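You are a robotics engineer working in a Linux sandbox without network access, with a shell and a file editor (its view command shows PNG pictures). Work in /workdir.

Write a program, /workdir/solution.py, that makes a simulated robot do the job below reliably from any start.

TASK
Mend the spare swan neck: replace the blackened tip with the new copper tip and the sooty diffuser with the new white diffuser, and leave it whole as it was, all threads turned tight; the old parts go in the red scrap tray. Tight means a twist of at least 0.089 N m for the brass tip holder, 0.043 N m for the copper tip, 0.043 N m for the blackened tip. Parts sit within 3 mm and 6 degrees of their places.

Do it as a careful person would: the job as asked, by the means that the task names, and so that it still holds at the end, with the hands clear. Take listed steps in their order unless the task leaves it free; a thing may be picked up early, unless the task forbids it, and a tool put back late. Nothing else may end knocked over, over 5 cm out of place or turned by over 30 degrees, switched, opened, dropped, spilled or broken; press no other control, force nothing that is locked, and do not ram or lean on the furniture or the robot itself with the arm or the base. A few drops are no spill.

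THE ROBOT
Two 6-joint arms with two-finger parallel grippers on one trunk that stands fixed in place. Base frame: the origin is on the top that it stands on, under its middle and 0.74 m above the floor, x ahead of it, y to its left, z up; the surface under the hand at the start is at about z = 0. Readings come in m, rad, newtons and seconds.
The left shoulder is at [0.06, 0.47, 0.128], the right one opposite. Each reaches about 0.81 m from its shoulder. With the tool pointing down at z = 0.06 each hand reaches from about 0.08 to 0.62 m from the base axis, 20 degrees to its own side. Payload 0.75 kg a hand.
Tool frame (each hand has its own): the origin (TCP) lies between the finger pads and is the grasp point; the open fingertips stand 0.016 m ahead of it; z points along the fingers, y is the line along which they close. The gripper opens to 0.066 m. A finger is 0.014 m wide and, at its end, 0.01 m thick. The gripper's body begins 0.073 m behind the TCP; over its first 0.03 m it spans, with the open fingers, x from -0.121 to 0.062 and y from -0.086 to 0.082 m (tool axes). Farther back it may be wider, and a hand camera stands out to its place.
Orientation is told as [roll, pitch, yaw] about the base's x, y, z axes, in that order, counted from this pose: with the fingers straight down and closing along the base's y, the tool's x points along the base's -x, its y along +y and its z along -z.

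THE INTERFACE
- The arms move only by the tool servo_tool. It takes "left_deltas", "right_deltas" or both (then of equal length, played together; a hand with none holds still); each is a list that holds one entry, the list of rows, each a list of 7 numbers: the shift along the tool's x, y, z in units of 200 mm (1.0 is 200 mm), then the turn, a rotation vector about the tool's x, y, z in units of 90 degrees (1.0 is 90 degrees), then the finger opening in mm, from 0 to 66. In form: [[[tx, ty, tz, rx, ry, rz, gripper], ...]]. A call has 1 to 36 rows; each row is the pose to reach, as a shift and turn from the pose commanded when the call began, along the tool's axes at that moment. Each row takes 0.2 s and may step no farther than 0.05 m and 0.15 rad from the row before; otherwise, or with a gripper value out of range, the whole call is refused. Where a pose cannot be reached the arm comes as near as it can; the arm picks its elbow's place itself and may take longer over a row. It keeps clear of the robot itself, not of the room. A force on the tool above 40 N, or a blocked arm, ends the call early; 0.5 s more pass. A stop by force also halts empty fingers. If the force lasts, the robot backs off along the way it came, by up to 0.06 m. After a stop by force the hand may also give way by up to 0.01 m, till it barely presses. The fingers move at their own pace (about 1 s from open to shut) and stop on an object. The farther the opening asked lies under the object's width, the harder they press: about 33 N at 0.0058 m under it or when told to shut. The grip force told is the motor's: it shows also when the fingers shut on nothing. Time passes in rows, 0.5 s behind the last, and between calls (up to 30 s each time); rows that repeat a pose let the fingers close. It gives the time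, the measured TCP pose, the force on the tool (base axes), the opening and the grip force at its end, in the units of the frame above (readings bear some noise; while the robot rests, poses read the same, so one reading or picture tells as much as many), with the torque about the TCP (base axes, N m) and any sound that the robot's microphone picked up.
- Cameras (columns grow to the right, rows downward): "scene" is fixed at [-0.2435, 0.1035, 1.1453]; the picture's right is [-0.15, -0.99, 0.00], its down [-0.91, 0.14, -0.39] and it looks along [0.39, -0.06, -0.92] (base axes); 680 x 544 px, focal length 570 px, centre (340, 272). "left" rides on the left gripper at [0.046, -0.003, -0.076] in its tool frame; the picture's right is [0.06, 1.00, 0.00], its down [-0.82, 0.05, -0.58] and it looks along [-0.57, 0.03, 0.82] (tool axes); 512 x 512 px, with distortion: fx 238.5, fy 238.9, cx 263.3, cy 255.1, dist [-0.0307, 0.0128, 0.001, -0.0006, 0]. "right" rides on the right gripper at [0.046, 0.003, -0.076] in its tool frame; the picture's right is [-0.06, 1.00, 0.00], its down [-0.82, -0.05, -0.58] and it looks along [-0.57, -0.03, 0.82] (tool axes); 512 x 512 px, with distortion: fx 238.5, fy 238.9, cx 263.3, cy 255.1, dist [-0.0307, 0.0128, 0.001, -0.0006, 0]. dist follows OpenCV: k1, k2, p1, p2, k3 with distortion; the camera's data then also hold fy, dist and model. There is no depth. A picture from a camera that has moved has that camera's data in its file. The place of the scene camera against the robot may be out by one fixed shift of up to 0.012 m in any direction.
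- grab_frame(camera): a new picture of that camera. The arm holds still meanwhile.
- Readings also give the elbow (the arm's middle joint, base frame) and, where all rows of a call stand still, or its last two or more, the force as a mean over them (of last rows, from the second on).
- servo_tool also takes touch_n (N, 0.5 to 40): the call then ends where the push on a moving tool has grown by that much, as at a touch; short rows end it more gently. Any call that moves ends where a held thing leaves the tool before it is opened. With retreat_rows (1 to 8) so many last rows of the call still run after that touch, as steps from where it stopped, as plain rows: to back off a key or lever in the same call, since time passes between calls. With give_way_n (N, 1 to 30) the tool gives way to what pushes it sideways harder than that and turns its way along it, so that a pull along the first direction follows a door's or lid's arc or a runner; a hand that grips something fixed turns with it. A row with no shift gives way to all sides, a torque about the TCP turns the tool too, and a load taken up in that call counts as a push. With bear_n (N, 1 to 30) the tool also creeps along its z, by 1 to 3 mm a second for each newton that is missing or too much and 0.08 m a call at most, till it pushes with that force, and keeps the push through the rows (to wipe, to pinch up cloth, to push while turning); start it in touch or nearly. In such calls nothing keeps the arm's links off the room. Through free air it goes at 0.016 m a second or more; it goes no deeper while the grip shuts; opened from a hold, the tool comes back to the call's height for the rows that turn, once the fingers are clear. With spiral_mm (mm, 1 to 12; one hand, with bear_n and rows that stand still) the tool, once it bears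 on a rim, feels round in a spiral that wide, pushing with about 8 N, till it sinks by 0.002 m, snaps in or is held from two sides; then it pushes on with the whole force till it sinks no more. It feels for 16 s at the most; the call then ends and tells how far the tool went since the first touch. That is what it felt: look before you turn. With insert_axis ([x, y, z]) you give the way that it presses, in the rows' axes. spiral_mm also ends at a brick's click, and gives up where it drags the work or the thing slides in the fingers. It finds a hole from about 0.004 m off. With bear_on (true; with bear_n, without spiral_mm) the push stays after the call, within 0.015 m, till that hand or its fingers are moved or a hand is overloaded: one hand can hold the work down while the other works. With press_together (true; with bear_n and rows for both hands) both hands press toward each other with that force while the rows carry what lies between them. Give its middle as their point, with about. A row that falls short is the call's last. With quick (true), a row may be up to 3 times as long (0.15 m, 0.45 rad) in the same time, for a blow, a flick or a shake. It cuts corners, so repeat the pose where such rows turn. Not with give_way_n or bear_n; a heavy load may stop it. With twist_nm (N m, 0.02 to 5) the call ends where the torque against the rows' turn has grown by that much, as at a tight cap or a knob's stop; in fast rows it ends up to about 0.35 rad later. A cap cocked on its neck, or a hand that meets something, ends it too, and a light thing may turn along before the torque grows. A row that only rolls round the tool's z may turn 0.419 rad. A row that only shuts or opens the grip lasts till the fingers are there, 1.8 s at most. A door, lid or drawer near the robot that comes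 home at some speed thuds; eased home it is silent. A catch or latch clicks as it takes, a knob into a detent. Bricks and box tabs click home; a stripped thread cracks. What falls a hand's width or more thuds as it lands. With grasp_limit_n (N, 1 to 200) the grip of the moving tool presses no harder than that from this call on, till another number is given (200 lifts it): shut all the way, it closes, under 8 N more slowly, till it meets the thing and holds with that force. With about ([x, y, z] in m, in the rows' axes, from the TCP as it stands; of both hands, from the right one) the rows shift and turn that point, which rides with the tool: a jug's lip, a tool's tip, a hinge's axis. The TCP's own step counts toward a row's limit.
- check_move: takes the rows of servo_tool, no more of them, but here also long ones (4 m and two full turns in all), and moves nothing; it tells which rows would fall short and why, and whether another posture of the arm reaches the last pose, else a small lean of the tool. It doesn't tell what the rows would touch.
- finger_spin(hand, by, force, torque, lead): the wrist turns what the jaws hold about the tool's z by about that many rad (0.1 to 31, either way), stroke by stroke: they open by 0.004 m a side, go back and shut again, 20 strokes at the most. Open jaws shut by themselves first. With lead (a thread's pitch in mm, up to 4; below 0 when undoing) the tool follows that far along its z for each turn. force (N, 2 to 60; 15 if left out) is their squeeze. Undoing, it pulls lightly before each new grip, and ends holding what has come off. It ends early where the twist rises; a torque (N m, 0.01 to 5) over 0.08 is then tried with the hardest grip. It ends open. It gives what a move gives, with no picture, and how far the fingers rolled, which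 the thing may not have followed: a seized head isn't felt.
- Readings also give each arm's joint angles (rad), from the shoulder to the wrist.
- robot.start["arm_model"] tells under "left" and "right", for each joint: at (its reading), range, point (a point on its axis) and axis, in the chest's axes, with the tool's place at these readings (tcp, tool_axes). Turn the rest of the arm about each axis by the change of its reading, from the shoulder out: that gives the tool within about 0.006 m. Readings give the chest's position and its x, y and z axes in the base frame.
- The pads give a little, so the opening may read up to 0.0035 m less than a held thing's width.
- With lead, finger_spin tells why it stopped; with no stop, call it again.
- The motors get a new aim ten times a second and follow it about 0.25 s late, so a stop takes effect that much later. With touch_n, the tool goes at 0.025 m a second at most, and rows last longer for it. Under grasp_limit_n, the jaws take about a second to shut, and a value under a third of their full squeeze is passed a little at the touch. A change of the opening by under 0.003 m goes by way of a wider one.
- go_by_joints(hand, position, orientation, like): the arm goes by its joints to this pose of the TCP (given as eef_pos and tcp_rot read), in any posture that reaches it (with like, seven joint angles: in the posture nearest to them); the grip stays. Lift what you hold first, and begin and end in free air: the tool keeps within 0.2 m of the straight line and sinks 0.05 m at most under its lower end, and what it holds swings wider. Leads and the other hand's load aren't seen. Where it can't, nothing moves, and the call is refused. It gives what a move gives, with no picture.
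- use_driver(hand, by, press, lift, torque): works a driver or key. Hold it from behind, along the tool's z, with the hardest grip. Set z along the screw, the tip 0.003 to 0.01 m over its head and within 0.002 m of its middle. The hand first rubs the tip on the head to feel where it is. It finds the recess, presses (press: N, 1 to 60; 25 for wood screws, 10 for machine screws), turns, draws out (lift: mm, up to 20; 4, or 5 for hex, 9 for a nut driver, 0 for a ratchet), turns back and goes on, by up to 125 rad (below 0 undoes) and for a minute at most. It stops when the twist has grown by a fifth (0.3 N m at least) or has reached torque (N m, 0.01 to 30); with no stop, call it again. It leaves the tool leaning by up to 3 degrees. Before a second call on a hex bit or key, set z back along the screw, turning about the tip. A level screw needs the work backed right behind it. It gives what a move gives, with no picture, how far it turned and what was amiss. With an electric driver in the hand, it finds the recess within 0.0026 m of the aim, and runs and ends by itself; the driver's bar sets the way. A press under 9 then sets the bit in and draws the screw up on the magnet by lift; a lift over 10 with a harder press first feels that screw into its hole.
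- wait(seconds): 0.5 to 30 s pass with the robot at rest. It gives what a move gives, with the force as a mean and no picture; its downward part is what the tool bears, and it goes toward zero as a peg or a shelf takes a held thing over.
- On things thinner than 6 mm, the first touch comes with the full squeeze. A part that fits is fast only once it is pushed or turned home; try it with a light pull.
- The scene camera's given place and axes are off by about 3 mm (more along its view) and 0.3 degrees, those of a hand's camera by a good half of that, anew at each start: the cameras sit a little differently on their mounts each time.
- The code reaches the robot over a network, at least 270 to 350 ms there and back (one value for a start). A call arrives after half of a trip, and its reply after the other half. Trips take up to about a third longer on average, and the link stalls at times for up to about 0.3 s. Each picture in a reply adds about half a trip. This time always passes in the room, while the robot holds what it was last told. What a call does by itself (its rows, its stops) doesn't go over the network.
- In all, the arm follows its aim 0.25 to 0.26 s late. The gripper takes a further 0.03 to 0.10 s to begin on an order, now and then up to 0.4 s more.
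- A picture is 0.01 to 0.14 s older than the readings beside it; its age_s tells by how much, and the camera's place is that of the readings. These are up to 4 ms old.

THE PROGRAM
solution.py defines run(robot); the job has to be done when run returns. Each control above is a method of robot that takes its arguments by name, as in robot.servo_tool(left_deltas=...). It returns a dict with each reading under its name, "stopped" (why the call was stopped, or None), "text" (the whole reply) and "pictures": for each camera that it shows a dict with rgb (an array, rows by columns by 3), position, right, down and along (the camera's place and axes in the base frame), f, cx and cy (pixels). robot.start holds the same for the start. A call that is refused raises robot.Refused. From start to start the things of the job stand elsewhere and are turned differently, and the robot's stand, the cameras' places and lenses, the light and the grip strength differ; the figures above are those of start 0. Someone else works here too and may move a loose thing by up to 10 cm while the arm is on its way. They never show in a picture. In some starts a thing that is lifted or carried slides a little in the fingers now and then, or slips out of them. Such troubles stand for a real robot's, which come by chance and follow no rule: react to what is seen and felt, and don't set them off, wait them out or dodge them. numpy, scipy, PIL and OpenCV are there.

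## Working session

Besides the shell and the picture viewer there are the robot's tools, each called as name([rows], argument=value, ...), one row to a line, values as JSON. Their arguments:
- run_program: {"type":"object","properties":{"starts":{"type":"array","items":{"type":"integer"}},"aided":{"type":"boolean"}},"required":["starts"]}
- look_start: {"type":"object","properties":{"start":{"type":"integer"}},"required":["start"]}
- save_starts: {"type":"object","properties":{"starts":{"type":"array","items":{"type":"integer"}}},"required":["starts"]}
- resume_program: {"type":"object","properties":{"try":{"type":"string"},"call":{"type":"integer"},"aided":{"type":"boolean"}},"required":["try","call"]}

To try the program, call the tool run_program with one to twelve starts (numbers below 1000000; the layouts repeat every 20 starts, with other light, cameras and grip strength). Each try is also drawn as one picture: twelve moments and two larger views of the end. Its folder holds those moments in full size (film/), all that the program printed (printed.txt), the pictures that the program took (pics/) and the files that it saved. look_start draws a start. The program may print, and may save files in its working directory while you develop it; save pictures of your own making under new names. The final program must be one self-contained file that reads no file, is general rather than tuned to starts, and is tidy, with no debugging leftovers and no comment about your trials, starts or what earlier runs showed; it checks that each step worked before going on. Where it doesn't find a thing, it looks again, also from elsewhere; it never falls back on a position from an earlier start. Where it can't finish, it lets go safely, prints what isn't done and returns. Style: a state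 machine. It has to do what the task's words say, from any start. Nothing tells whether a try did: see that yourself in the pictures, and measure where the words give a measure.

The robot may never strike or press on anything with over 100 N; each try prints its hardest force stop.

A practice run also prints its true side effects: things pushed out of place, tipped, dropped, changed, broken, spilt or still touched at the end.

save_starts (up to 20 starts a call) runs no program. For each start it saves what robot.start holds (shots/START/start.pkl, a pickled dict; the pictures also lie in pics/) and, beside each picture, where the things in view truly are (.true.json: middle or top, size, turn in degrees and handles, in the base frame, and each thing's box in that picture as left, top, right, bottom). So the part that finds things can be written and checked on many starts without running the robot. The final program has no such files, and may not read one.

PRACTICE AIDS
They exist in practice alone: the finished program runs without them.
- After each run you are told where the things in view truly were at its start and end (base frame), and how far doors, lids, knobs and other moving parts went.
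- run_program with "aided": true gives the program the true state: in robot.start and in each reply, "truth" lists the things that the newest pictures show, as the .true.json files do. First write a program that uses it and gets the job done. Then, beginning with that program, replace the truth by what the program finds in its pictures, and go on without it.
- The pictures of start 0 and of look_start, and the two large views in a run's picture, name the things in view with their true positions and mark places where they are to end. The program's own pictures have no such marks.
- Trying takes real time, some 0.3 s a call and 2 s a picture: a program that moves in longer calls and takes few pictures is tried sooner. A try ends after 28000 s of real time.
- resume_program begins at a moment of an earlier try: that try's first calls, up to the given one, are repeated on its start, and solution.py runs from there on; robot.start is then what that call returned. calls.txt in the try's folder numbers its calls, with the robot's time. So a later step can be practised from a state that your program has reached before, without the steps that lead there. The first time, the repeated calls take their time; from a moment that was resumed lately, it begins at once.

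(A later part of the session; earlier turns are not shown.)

View /workdir/v/c.png

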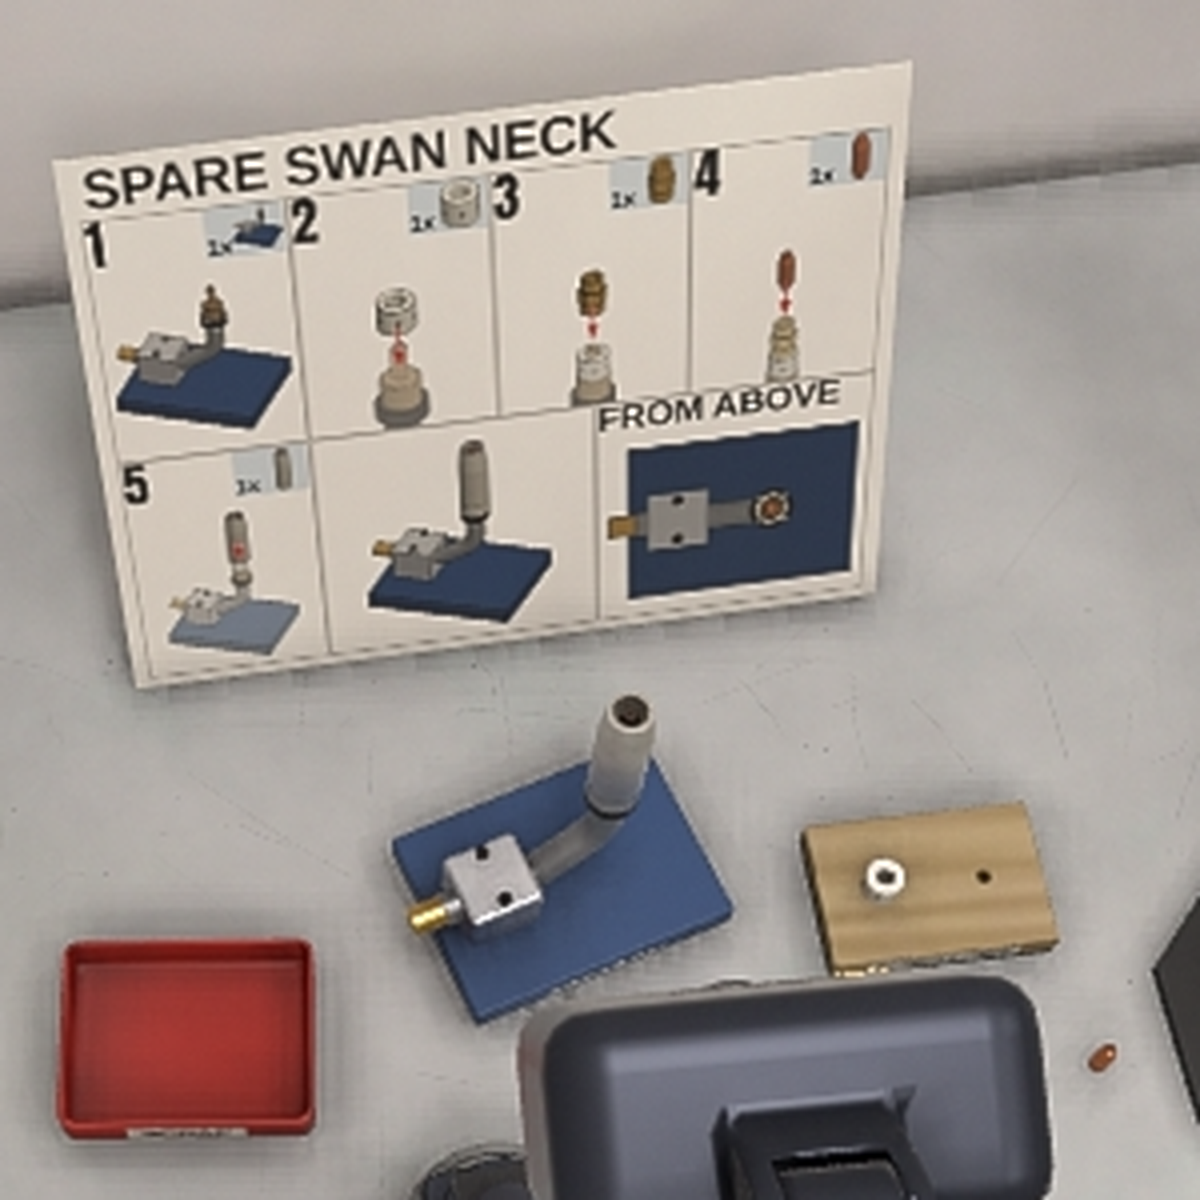

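View /workdir/v/m0.png

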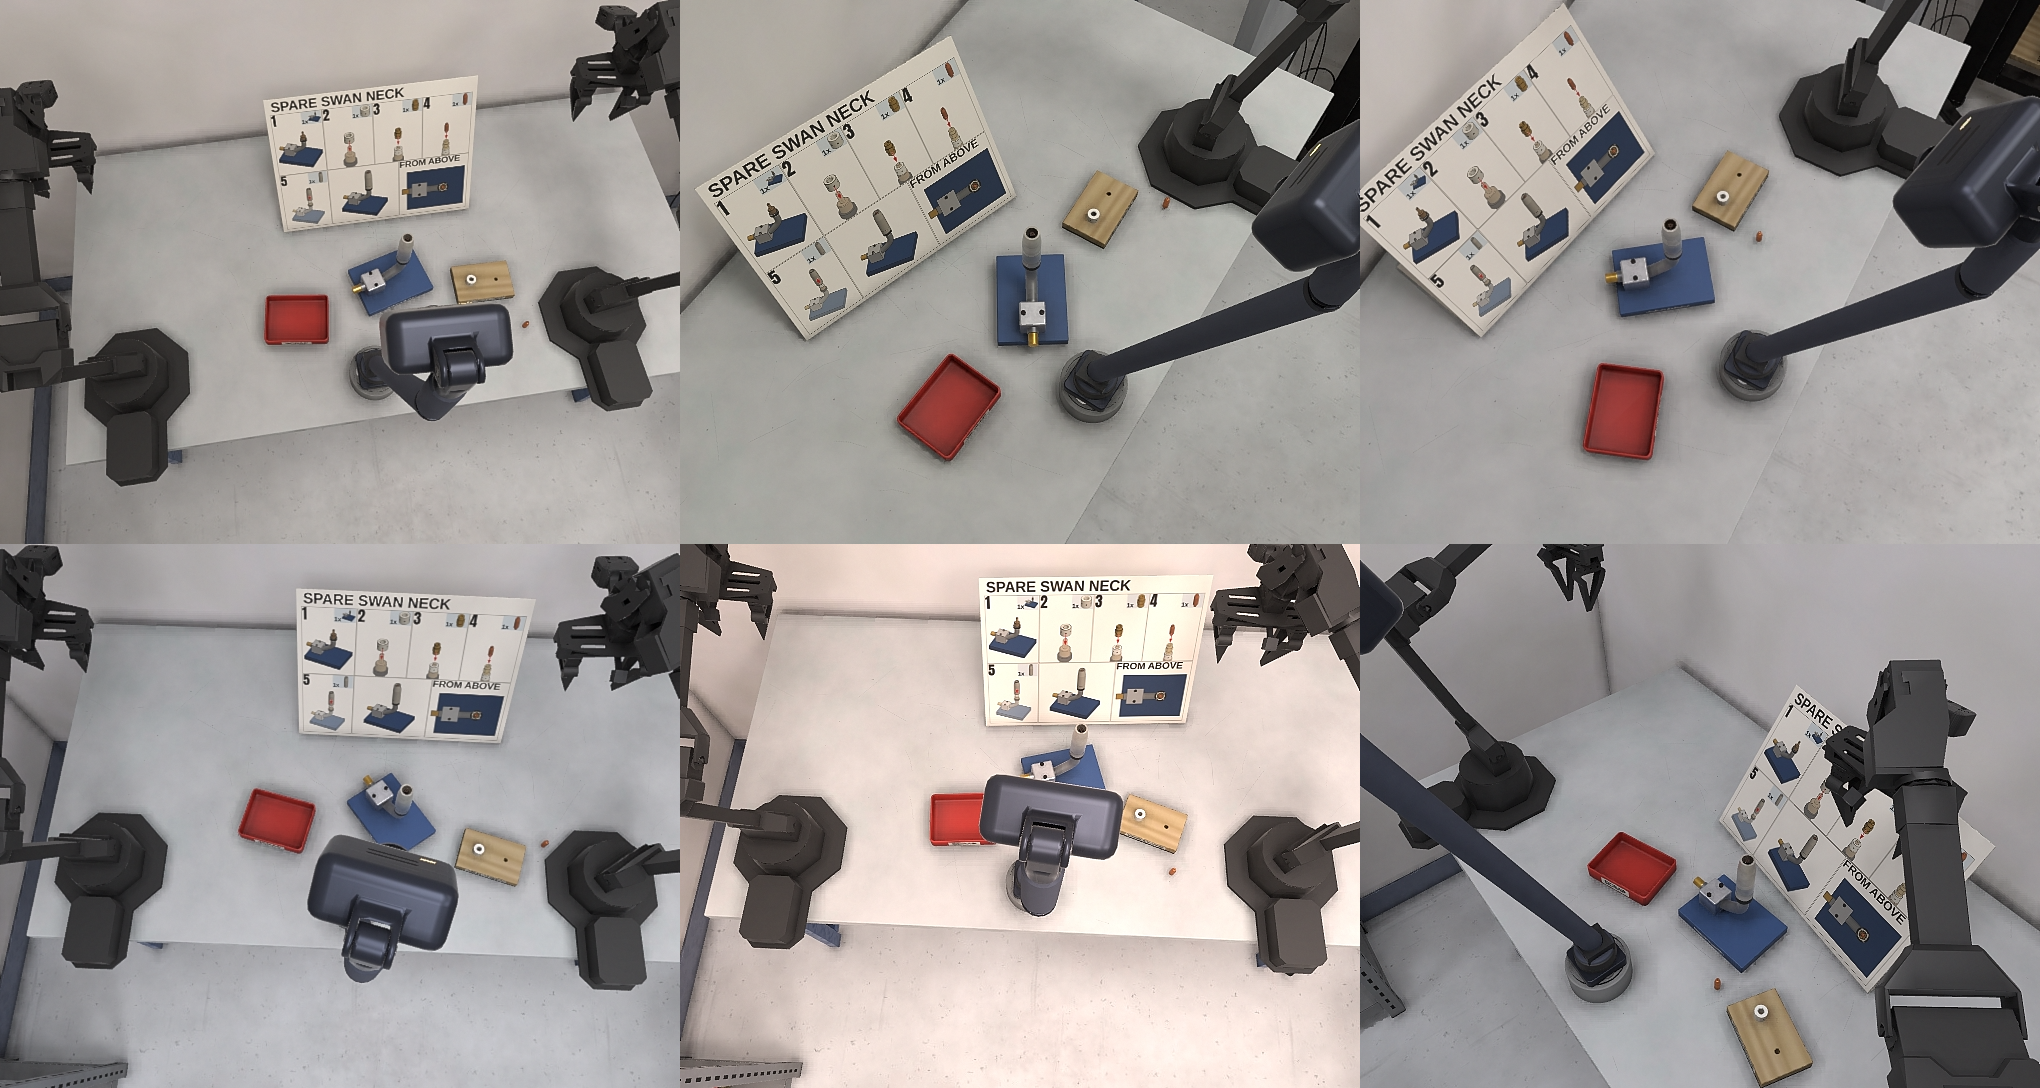

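View /workdir/v/m1.png

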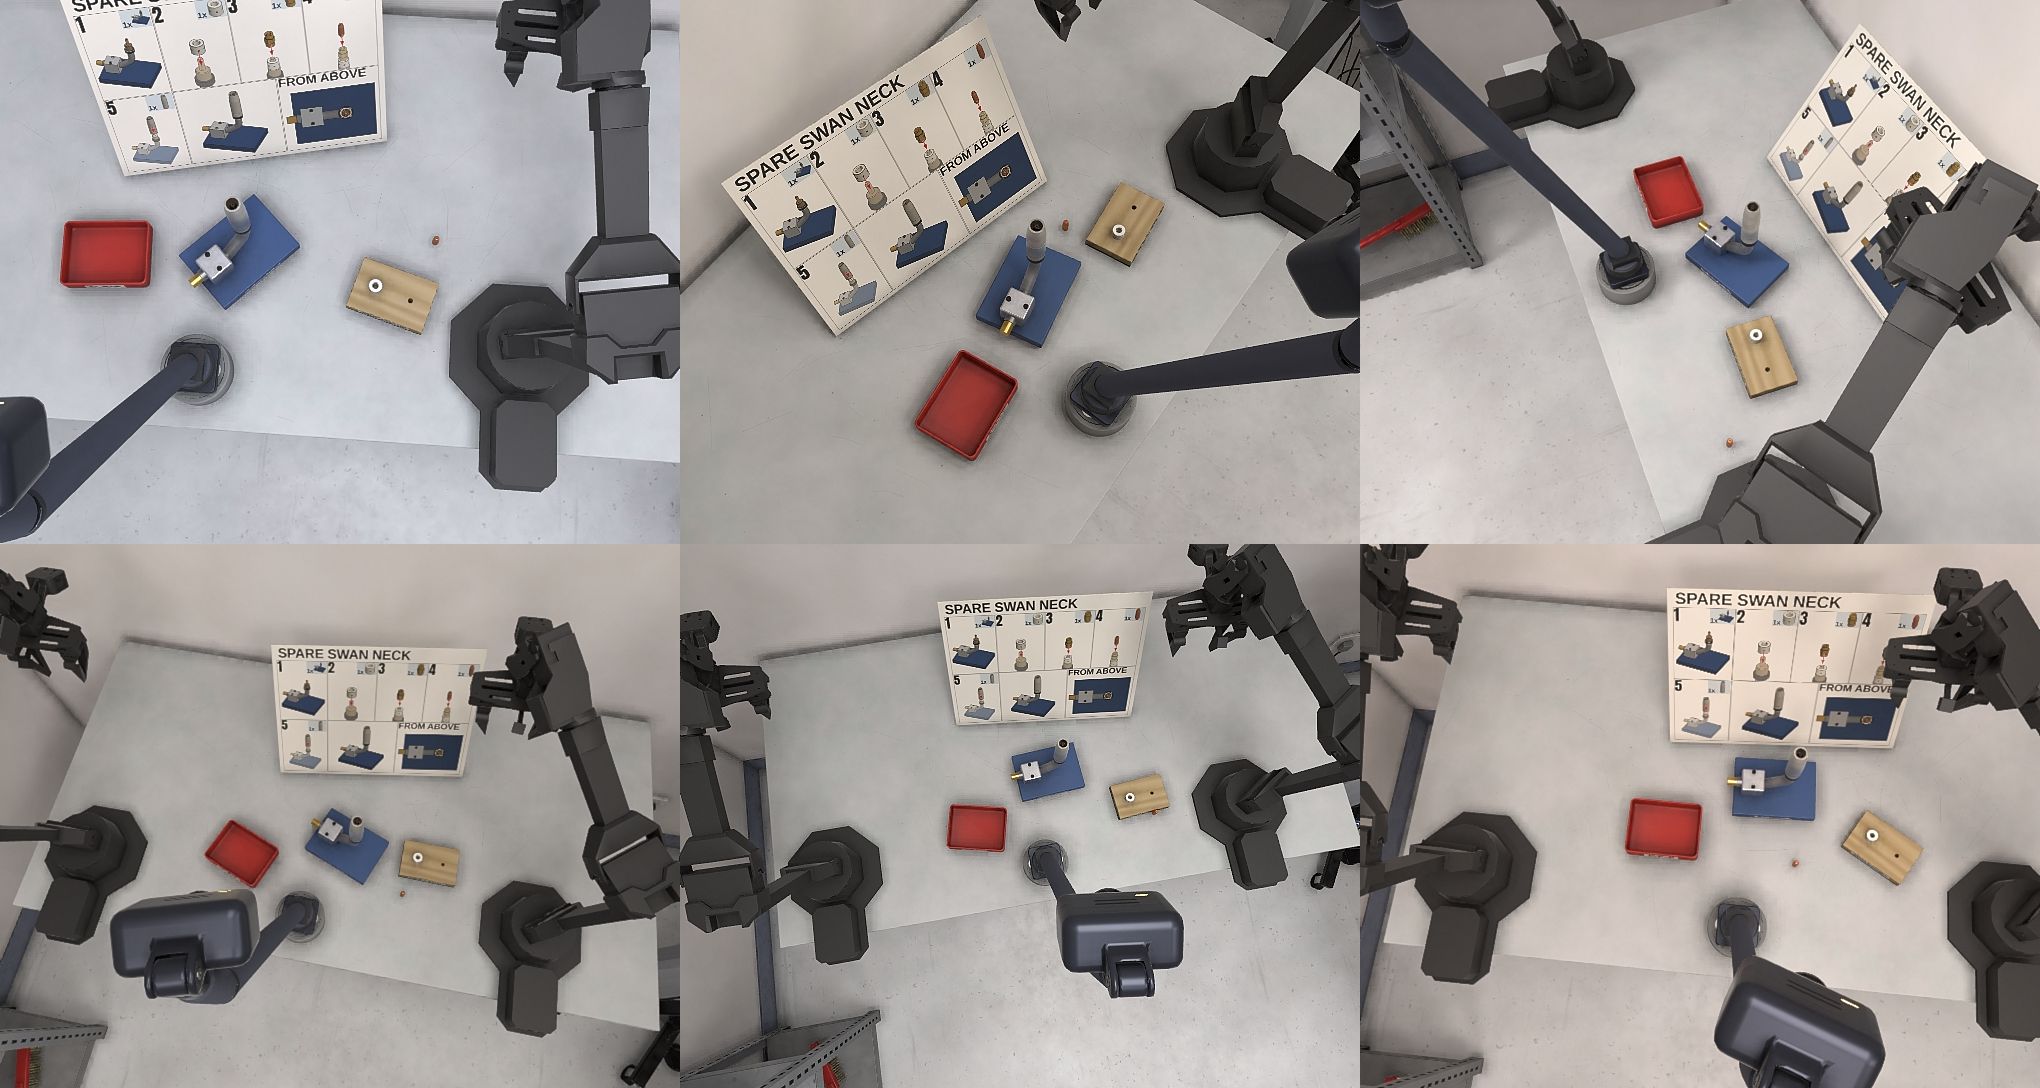

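View /workdir/v/m2.png

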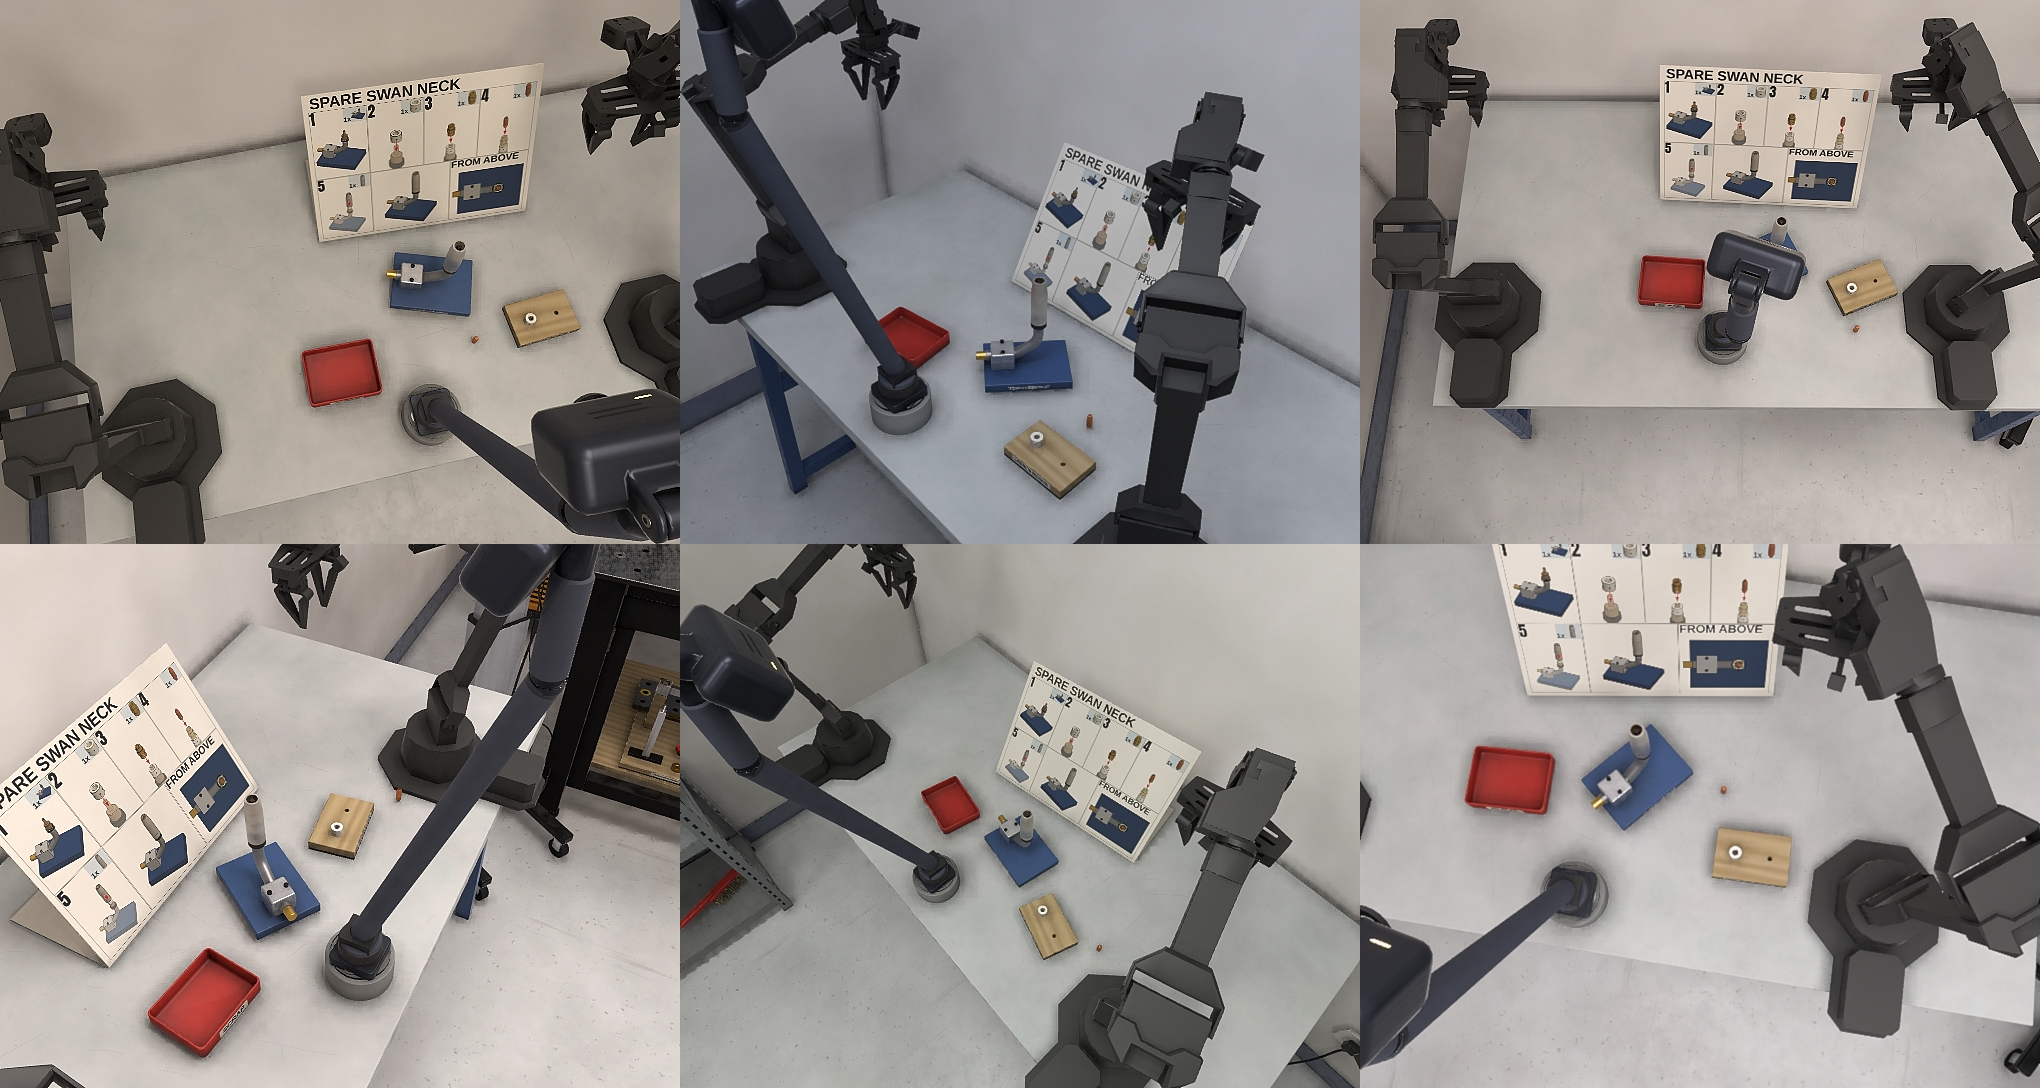

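look_start(start=19)

```text
clock: 0.0
left_eef_pos: [0.3011, 0.4697, 0.3443]
left_tcp_rot: [0.002, 0.009, 0.002]
left_ft_force: [-0.3, -0.4, 0.1]
left_wrist_torque: [-0.01, -0.02, 0.03]
left_width: 0.066
left_grip_force: 0.2
left_joint angles: [0.002, -0.312, 0.0, 1.499, -0.002, 1.963, 0.002]
left_elbow: [0.026, 0.4712, 0.4321]
right_eef_pos: [0.2723, -0.3625, 0.3494]
right_tcp_rot: [-0.002, 0.007, 0.002]
right_ft_force: [0.5, -0.1, -0.6]
right_wrist_torque: [0.02, 0.0, 0.0]
right_width: 0.0662
right_grip_force: 0.0
right_joint angles: [0.468, -0.316, 0.0, 1.485, 0.002, 1.981, 0.466]
right_elbow: [0.0251, -0.4842, 0.4316]
chest position: [-0.0001, -0.0001, 0.1279]
chest axes: [[1.0, 0.0, 0.0], [0.0, 1.0, 0.0], [0.0, 0.0, 1.0]]
pictures: runs/002_start19/pics/000_scene.png, runs/002_start19/pics/000_right.png, runs/002_start19/pics/000_left.png
```

```bash
cd /workdir; mkdir -p dev; cat > dev/base.py <<'EOF'
import numpy as np, pickle, time, os
from scipy.spatial.transform import Rotation as Rot
R0 = np.diag([-1., 1., -1.])
def rpy2R(rpy): return Rot.from_euler('xyz', rpy).as_matrix() @ R0
def R2rpy(R): return Rot.from_matrix(R @ R0.T).as_euler('xyz')
LOG = []
class Dev:
    def __init__(s, robot):
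        s.r = robot; s.last = robot.start; s.grip = {'left': 66., 'right': 66.}
        for h in s.grip:
            if s.last[h+'_grip_force'] > 3: s.grip[h] = 0.
        LOG.append(('start', {}, robot.start))
    def call(s, name, **kw):
        t = time.time()
        o = getattr(s.r, name)(**kw)
        if 'right_eef_pos' in o: s.last = o
        LOG.append((name, kw, o))
        return o
    def pose(s, h='right'):
        return np.array(s.last[h+'_eef_pos']), rpy2R(s.last[h+'_tcp_rot'])
    def rows(s, dp, dr, grip, step=0.03, rstep=0.12, hold=0):
        n = int(max(1, np.ceil(np.linalg.norm(dp)/step), np.ceil(np.linalg.norm(dr)/rstep)))
        rows = [list(dp*(i+1)/n/0.2)+list(dr*(i+1)/n/(np.pi/2))+[grip] for i in range(n)]
        return [[float(x) for x in r] for r in rows + [rows[-1]]*hold]
    def goto(s, p, R=None, h='right', grip=None, step=0.03, hold=1, **kw):
        p0, Rc = s.pose(h)
        if R is None: R = Rc
        if grip is not None: s.grip[h] = grip
        dp = Rc.T @ (np.array(p)-p0); dr = Rot.from_matrix(Rc.T @ R).as_rotvec()
        return s.call('servo_tool', **{h+'_deltas': [s.rows(dp, dr, s.grip[h], step, hold=hold)]}, **kw)
    def rel(s, d, h='right', grip=None, step=0.03, hold=1, dr=(0,0,0), **kw):
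        p0, Rc = s.pose(h)
        if grip is not None: s.grip[h] = grip
        return s.call('servo_tool', **{h+'_deltas': [s.rows(Rc.T @ np.array(d, float), Rc.T @ np.array(dr, float), s.grip[h], step, hold=hold)]}, **kw)
    def show(s, tag='', h='right'):
        o = s.last
        print(tag, 't', o['clock'], o[h+'_eef_pos'], o[h+'_tcp_rot'], 'F', o[h+'_ft_force'], 'T', o[h+'_wrist_torque'], 'w', o[h+'_width'], o[h+'_grip_force'], o['stopped'], list(o['pictures']))
    def save(s):
        pickle.dump(LOG, open('log.pkl', 'wb'))
def truth(o, name):
    for t in o['truth']:
        if t['name'] == name: return t
EOF
cat dev/base.py - > solution.py <<'EOF'
def run(robot):
    d = Dev(robot)
    print(robot.start['truth'])
    print(os.getcwd(), [m for m in dir(robot) if not m.startswith('_')])
    sh = np.array(truth(robot.start, 'nickel gas shroud')['centre'])
    def R(yaw, pitch=0): return rpy2R([0, pitch, yaw])
    o = d.goto([sh[0], sh[1]-0.15, 0.30], R(1.2)); d.show()
    print(o['text'])
    o = d.call('grab_frame', camera='right'); print(o['text'], o.keys())
    d.goto([sh[0], sh[1], 0.26], R(1.2)); d.show()
    d.call('grab_frame', camera='right')
    d.goto([sh[0], sh[1], 0.23], R(1.2)); d.show()
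    d.call('grab_frame', camera='right')
    d.goto([sh[0], sh[1], 0.23], R(0.6)); d.show()
    d.call('grab_frame', camera='right')
    d.goto([sh[0], sh[1], 0.23], R(0.0)); d.show()
    d.call('grab_frame', camera='right')
    d.goto([sh[0], sh[1], 0.23], R(1.8)); d.show()
    d.call('grab_frame', camera='right')
    d.goto([0.14, -0.25, 0.23], R(1.2)); d.show()
    d.call('grab_frame', camera='right')
    d.goto([0.14, -0.25, 0.10], R(1.2)); d.show()
    o = d.call('grab_frame', camera='right')
    print(o['truth'])
    d.save()
EOF
```

```text
(no output)
```

run_program(starts=[0], aided=true)

```text
start 0: the program ran to its end; ended at 23 s after 16 calls; force stops 0; side effects: none; picture: runs/003_start0/film.png
truly, at the start (base frame, m): swan neck holder middle [0.193, -0.061, 0.075], turned -75.0 degrees; white diffuser middle [0.162, -0.232, 0.028], turned -92.0 degrees; copper tip middle [0.055, -0.324, 0.015], turned 25.0 degrees; nickel gas shroud middle [0.2, -0.087, 0.154], turned -75.0 degrees; red scrap tray top [0.135, 0.139, 0.004], turned -98.0 degrees; spares board middle [0.162, -0.26, 0.013], turned -92.0 degrees
truly, at the end (base frame, m): swan neck holder middle [0.193, -0.061, 0.075], turned -75.0 degrees; white diffuser middle [0.162, -0.232, 0.028], turned -92.0 degrees; copper tip middle [0.055, -0.324, 0.015], turned 25.0 degrees; nickel gas shroud middle [0.2, -0.087, 0.154], turned -75.0 degrees; red scrap tray top [0.135, 0.139, 0.004], turned -98.0 degrees; spares board middle [0.162, -0.26, 0.013], turned -92.0 degrees; neck leaflet middle [0.44, -0.066, 0.133], turned -90.0 degrees; red scrap tray middle [0.135, 0.139, 0.014], turned -98.0 degrees
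67, 0.002]
left_elbow: [0.0246, 0.4695, 0.4288]
right_eef_pos: [0.2, -0.2379, 0.3011]
right_tcp_rot: [-0.012, -0.002, 1.192]
right_ft_force: [0.0, 0.2, 1.6]
right_wrist_torque: [-0.14, 0.02, -0.01]
right_width: 0.0661
right_grip_force: 0.0
right_joint angles: [1.037, -0.267, 0.0, 1.611, -0.012, 1.796, -0.159]
right_elbow: [0.0475, -0.4914, 0.4331]
right joints allow a turn about the tool's z of: [3.142, -2.793]
chest position: [-0.0001, 0.0001, 0.1281]
chest axes: [[1.0, 0.0, 0.0], [0.0, 1.0, 0.0], [0.0, 0.0, 1.0]]
taken dict_keys(['stopped', 'text', 'taken', 'truth', 'pictures'])
 t 5.9 [0.1981, -0.0878, 0.2565] [-0.005, 0.012, 1.206] F [-1.2, -3.2, -2.4] T [0.0, -0.04, -0.01] w 0.0661 0.0 None []
 t 7.6 [0.1993, -0.0828, 0.2312] [0.004, 0.0, 1.204] F [0.6, 2.5, 1.9] T [-0.08, 0.01, 0.01] w 0.0661 0.0 None []
 t 10.2 [0.2016, -0.0865, 0.2228] [-0.01, 0.01, 0.602] F [2.1, 4.1, 2.7] T [-0.09, 0.04, 0.0] w 0.0661 0.1 None []
 t 12.9 [0.2009, -0.0869, 0.2248] [-0.007, 0.005, 0.001] F [0.3, 2.0, -1.2] T [0.02, -0.01, 0.01] w 0.0661 0.1 None []
 t 17.4 [0.2, -0.0877, 0.229] [0.002, 0.004, 1.791] F [0.1, -0.2, -1.4] T [0.08, -0.01, -0.03] w 0.0661 0.0 None []
 t 20.0 [0.1403, -0.2482, 0.2341] [0.002, -0.03, 1.208] F [0.2, 2.9, 1.4] T [0.09, -0.05, 0.0] w 0.0661 0.1 None []
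 t 22.5 [0.1403, -0.2513, 0.108] [0.0, -0.014, 1.197] F [0.0, 0.5, 1.4] T [-0.09, 0.02, -0.01] w 0.0661 0.0 None []
[{'name': 'swan neck holder', 'centre': [0.193, -0.061, 0.075], 'size': [0.163, 0.11, 0.15], 'yaw': -75.0, 'tilt': 0, 'foot_top_z': [0.0, 0.15]}, {'name': 'white diffuser', 'centre': [0.162, -0.232, 0.028], 'size': [0.02, 0.02, 0.016], 'yaw': -92.0, 'tilt': 0, 'foot_top_z': [0.02, 0.036]}, {'name': 'copper tip', 'centre': [0.055, -0.324, 0.015], 'size': [0.01, 0.01, 0.03], 'yaw': 25.0, 'tilt': 0, 'foot_top_z': [0.0, 0.03]}, {'name': 'nickel gas shroud', 'centre': [0.2, -0.087, 0.154], 'size': [0.028, 0.028, 0.084], 'yaw': -75.0, 'tilt': 0, 'foot_top_z': [0.112, 0.196]}, {'name': 'red scrap tray', 'top': [0.135, 0.139, 0.004], 'size': [0.12, 0.09], 'yaw': -98.0}, {'name': 'spares board', 'centre': [0.162, -0.26, 0.013], 'size': [0.12, 0.08, 0.026], 'yaw': -92.0, 'tilt': 0, 'foot_top_z': [0.0, 0.026]}, {'name': 'neck leaflet', 'centre': [0.44, -0.066, 0.133], 'size': [0.42, 0.193, 0.265], 'yaw': -90.0, 'tilt': 0, 'foot_top_z': [0.0, 0.265]}, {'name': 'red scrap tray', 'centre': [0.135, 0.139, 0.014], 'size': [0.13, 0.1, 0.028], 'yaw': -98.0, 'tilt': 0, 'foot_top_z': [0.0, 0.028]}]
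```

```bash
cd /workdir; ls -R runs/003_start0 | head -80; cat runs/003_start0/calls.txt; head -c 2500 runs/003_start0/printed.txt | tail -c 1500; cat > dev/mont.py <<'EOF'
import sys,glob
from PIL import Image, ImageDraw
def mont(files,out,cols=4,size=None,crop=None):
    ims=[Image.open(f).convert('RGB') for f in files]
    if crop: ims=[i.crop(crop) for i in ims]
    if size: ims=[i.resize((size,int(size*i.height/i.width)),Image.LANCZOS) for i in ims]
    w=max(i.width for i in ims);h=max(i.height for i in ims)
    rows=(len(ims)+cols-1)//cols
    W=Image.new('RGB',(w*min(cols,len(ims)),h*rows))
    for j,(im,f) in enumerate(zip(ims,files)):
        ImageDraw.Draw(im).text((3,im.height-12),f.split('/')[-1],fill=(255,255,0))
        W.paste(im,(j%cols*w,j//cols*h))
    W.save(out)
if __name__=='__main__':
    import argparse
    a=argparse.ArgumentParser();a.add_argument('f',nargs='+');a.add_argument('-o',default='v/m.png');a.add_argument('-c',type=int,default=4);a.add_argument('-s',type=int);a.add_argument('-k')
    a=a.parse_args()
    mont(a.f,a.o,a.c,a.s,tuple(map(int,a.k.split(','))) if a.k else None)
EOF
python3 dev/mont.py $(ls runs/003_start0/pics/*right.png | tail -8)
```

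```text
runs/003_start0:
calls.txt
film
film.png
log.pkl
pics
printed.txt
solution.py

runs/003_start0/film:
00_0s.png
01_0s.png
02_6s.png
03_6s.png
04_6s.png
05_13s.png
06_13s.png
07_20s.png
08_20s.png
09_20s.png
10_23s.png
11_23s.png

runs/003_start0/pics:
000_left.json
000_left.png
000_right.json
000_right.png
000_scene.json
000_scene.png
002_right.json
002_right.png
005_right.json
005_right.png
007_right.json
007_right.png
009_right.json
009_right.png
012_right.json
012_right.png
014_right.json
014_right.png
017_right.json
017_right.png
019_right.json
019_right.png
1 3.3 s servo_tool
2 3.6 s grab_frame
3 5.9 s servo_tool
4 6.2 s grab_frame
5 7.6 s servo_tool
6 7.9 s grab_frame
7 10.2 s servo_tool
8 10.5 s grab_frame
9 12.9 s servo_tool
10 13.2 s grab_frame
11 17.4 s servo_tool
12 17.7 s grab_frame
13 20.0 s servo_tool
14 20.3 s grab_frame
15 22.5 s servo_tool
16 22.8 s grab_frame
0.3006, 0.4699, 0.3457]
left_tcp_rot: [0.002, 0.007, 0.002]
left_ft_force: [-0.4, -0.4, -0.5]
left_wrist_torque: [0.0, -0.04, 0.03]
left_width: 0.0659
left_grip_force: 0.0
left_joint angles: [0.002, -0.312, 0.0, 1.494, -0.002, 1.967, 0.002]
left_elbow: [0.0246, 0.4695, 0.4288]
right_eef_pos: [0.2, -0.2379, 0.3011]
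right_tcp_rot: [-0.012, -0.002, 1.192]
right_ft_force: [0.0, 0.2, 1.6]
right_wrist_torque: [-0.14, 0.02, -0.01]
right_width: 0.0661
right_grip_force: 0.0
right_joint angles: [1.037, -0.267, 0.0, 1.611, -0.012, 1.796, -0.159]
right_elbow: [0.0475, -0.4914, 0.4331]
right joints allow a turn about the tool's z of: [3.142, -2.793]
chest position: [-0.0001, 0.0001, 0.1281]
chest axes: [[1.0, 0.0, 0.0], [0.0, 1.0, 0.0], [0.0, 0.0, 1.0]]
taken dict_keys(['stopped', 'text', 'taken', 'truth', 'pictures'])
 t 5.9 [0.1981, -0.0878, 0.2565] [-0.005, 0.012, 1.206] F [-1.2, -3.2, -2.4] T [0.0, -0.04, -0.01] w 0.0661 0.0 None []
 t 7.6 [0.1993, -0.0828, 0.2312] [0.004, 0.0, 1.204] F [0.6, 2.5, 1.9] T [-0.08, 0.01, 0.01] w 0.0661 0.0 None []
 t 10.2 [0.2016, -0.0865, 0.2228] [-0.01, 0.01, 0.602] F [2.1, 4.1, 2.7] T [-0.09, 0.04, 0.0] w 0.0661 0.1 None []
 t 12.9 [0.2009, -0.0869, 0.2248] [-0.007, 0.005, 0.001] F [0.3, 2.0, -1.2] T [0.02, -0.01, 0.01] w 0.0661 0.1 None []
 t 17.4 [0.2, -0.0877, 0.229] [0.002, 0.004, 1.791] F [0.1, -0.2, -1.4] T [0.08, -0.01, -0.03] w 0.0661 0.0 None []
 t 20.0 [0.1403, -0.2482, 0.2341] [0.002, -0.03, 1.208] F [0.2, 2.9, 1.4] T [0.09, -0.05, 0.0] w 0
```

View /workdir/v/m.png

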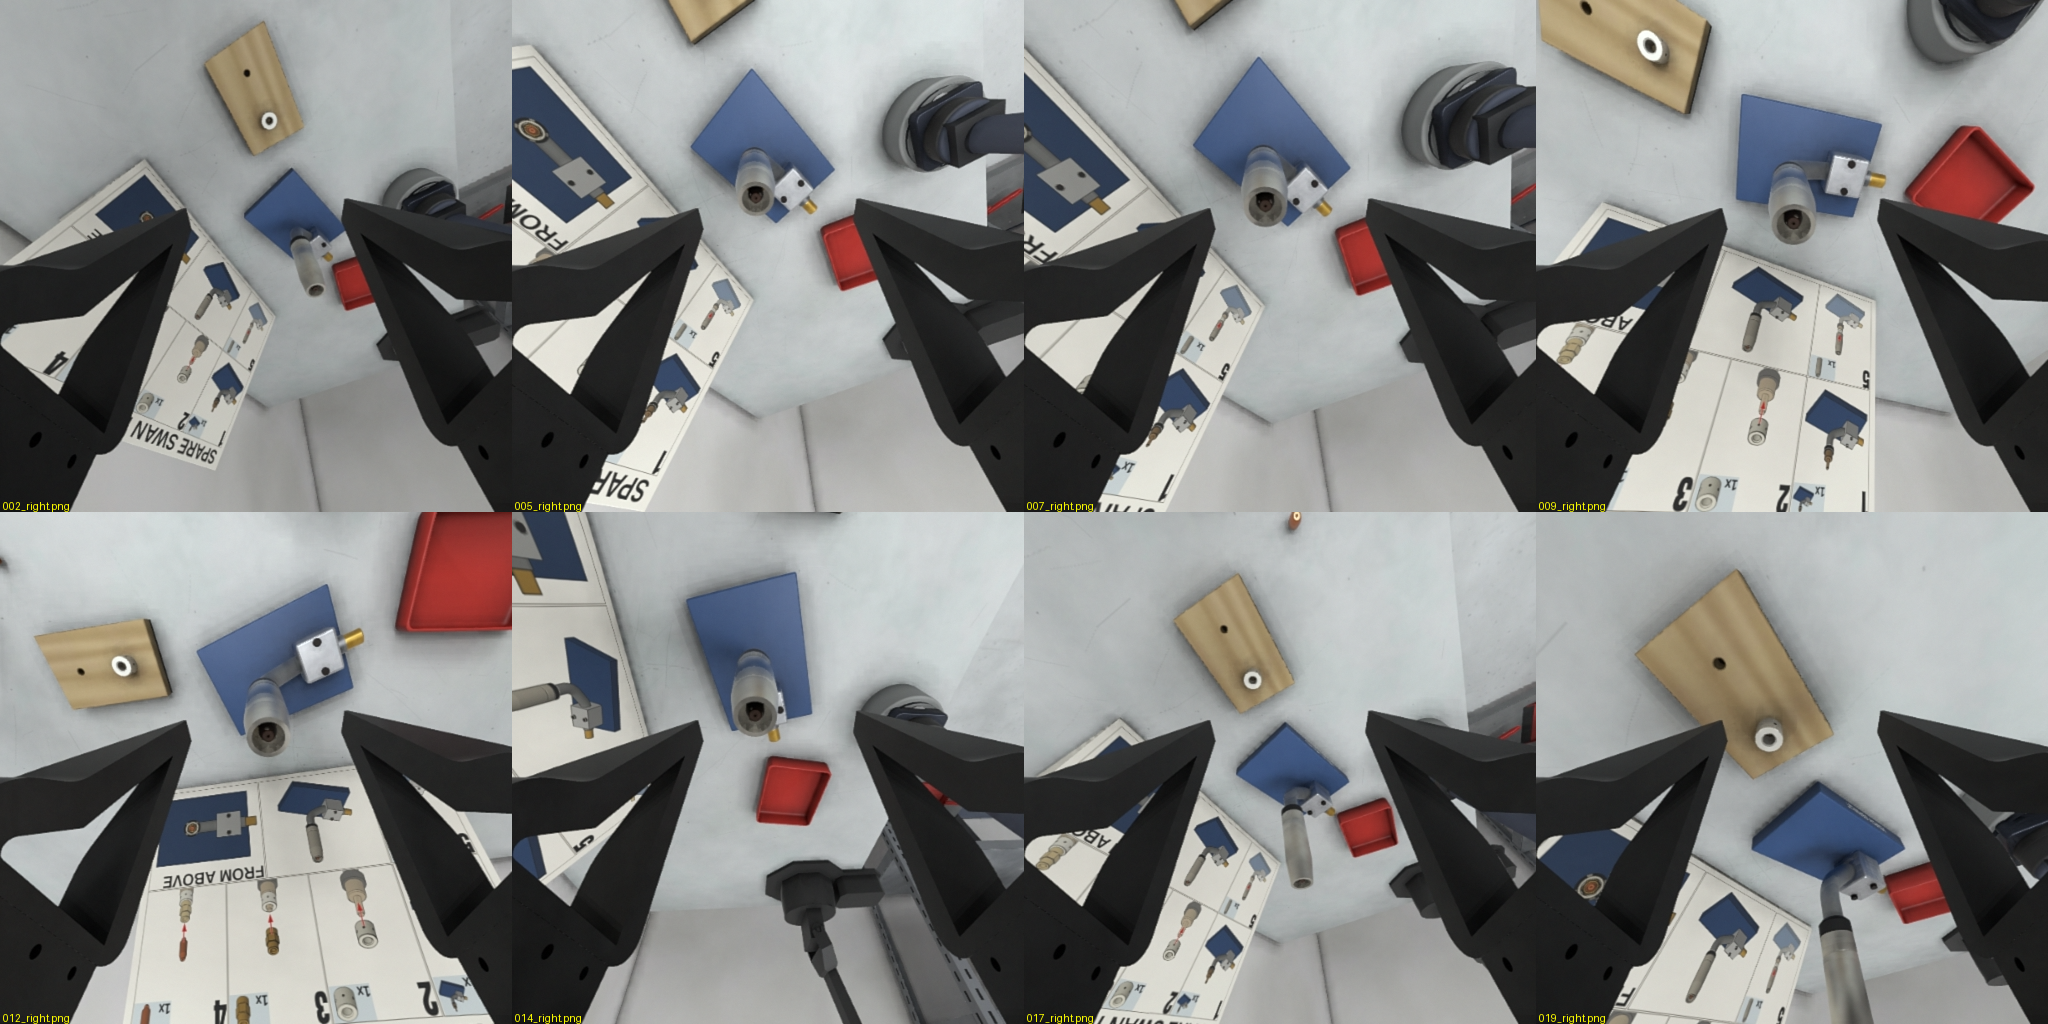

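```bash
cd /workdir; python3 dev/mont.py runs/003_start0/film/{02_6s,05_13s,07_20s,10_23s}.png -c 2; python3 -c "
from PIL import Image
print(Image.open('runs/003_start0/film/02_6s.png').size)"; python3 dev/mont.py runs/003_start0/pics/{007,012,019,014}_right.png -c 2 -k 130,20,430,320 -s 900 -o v/m2.png
```

```text
(640, 400)
```

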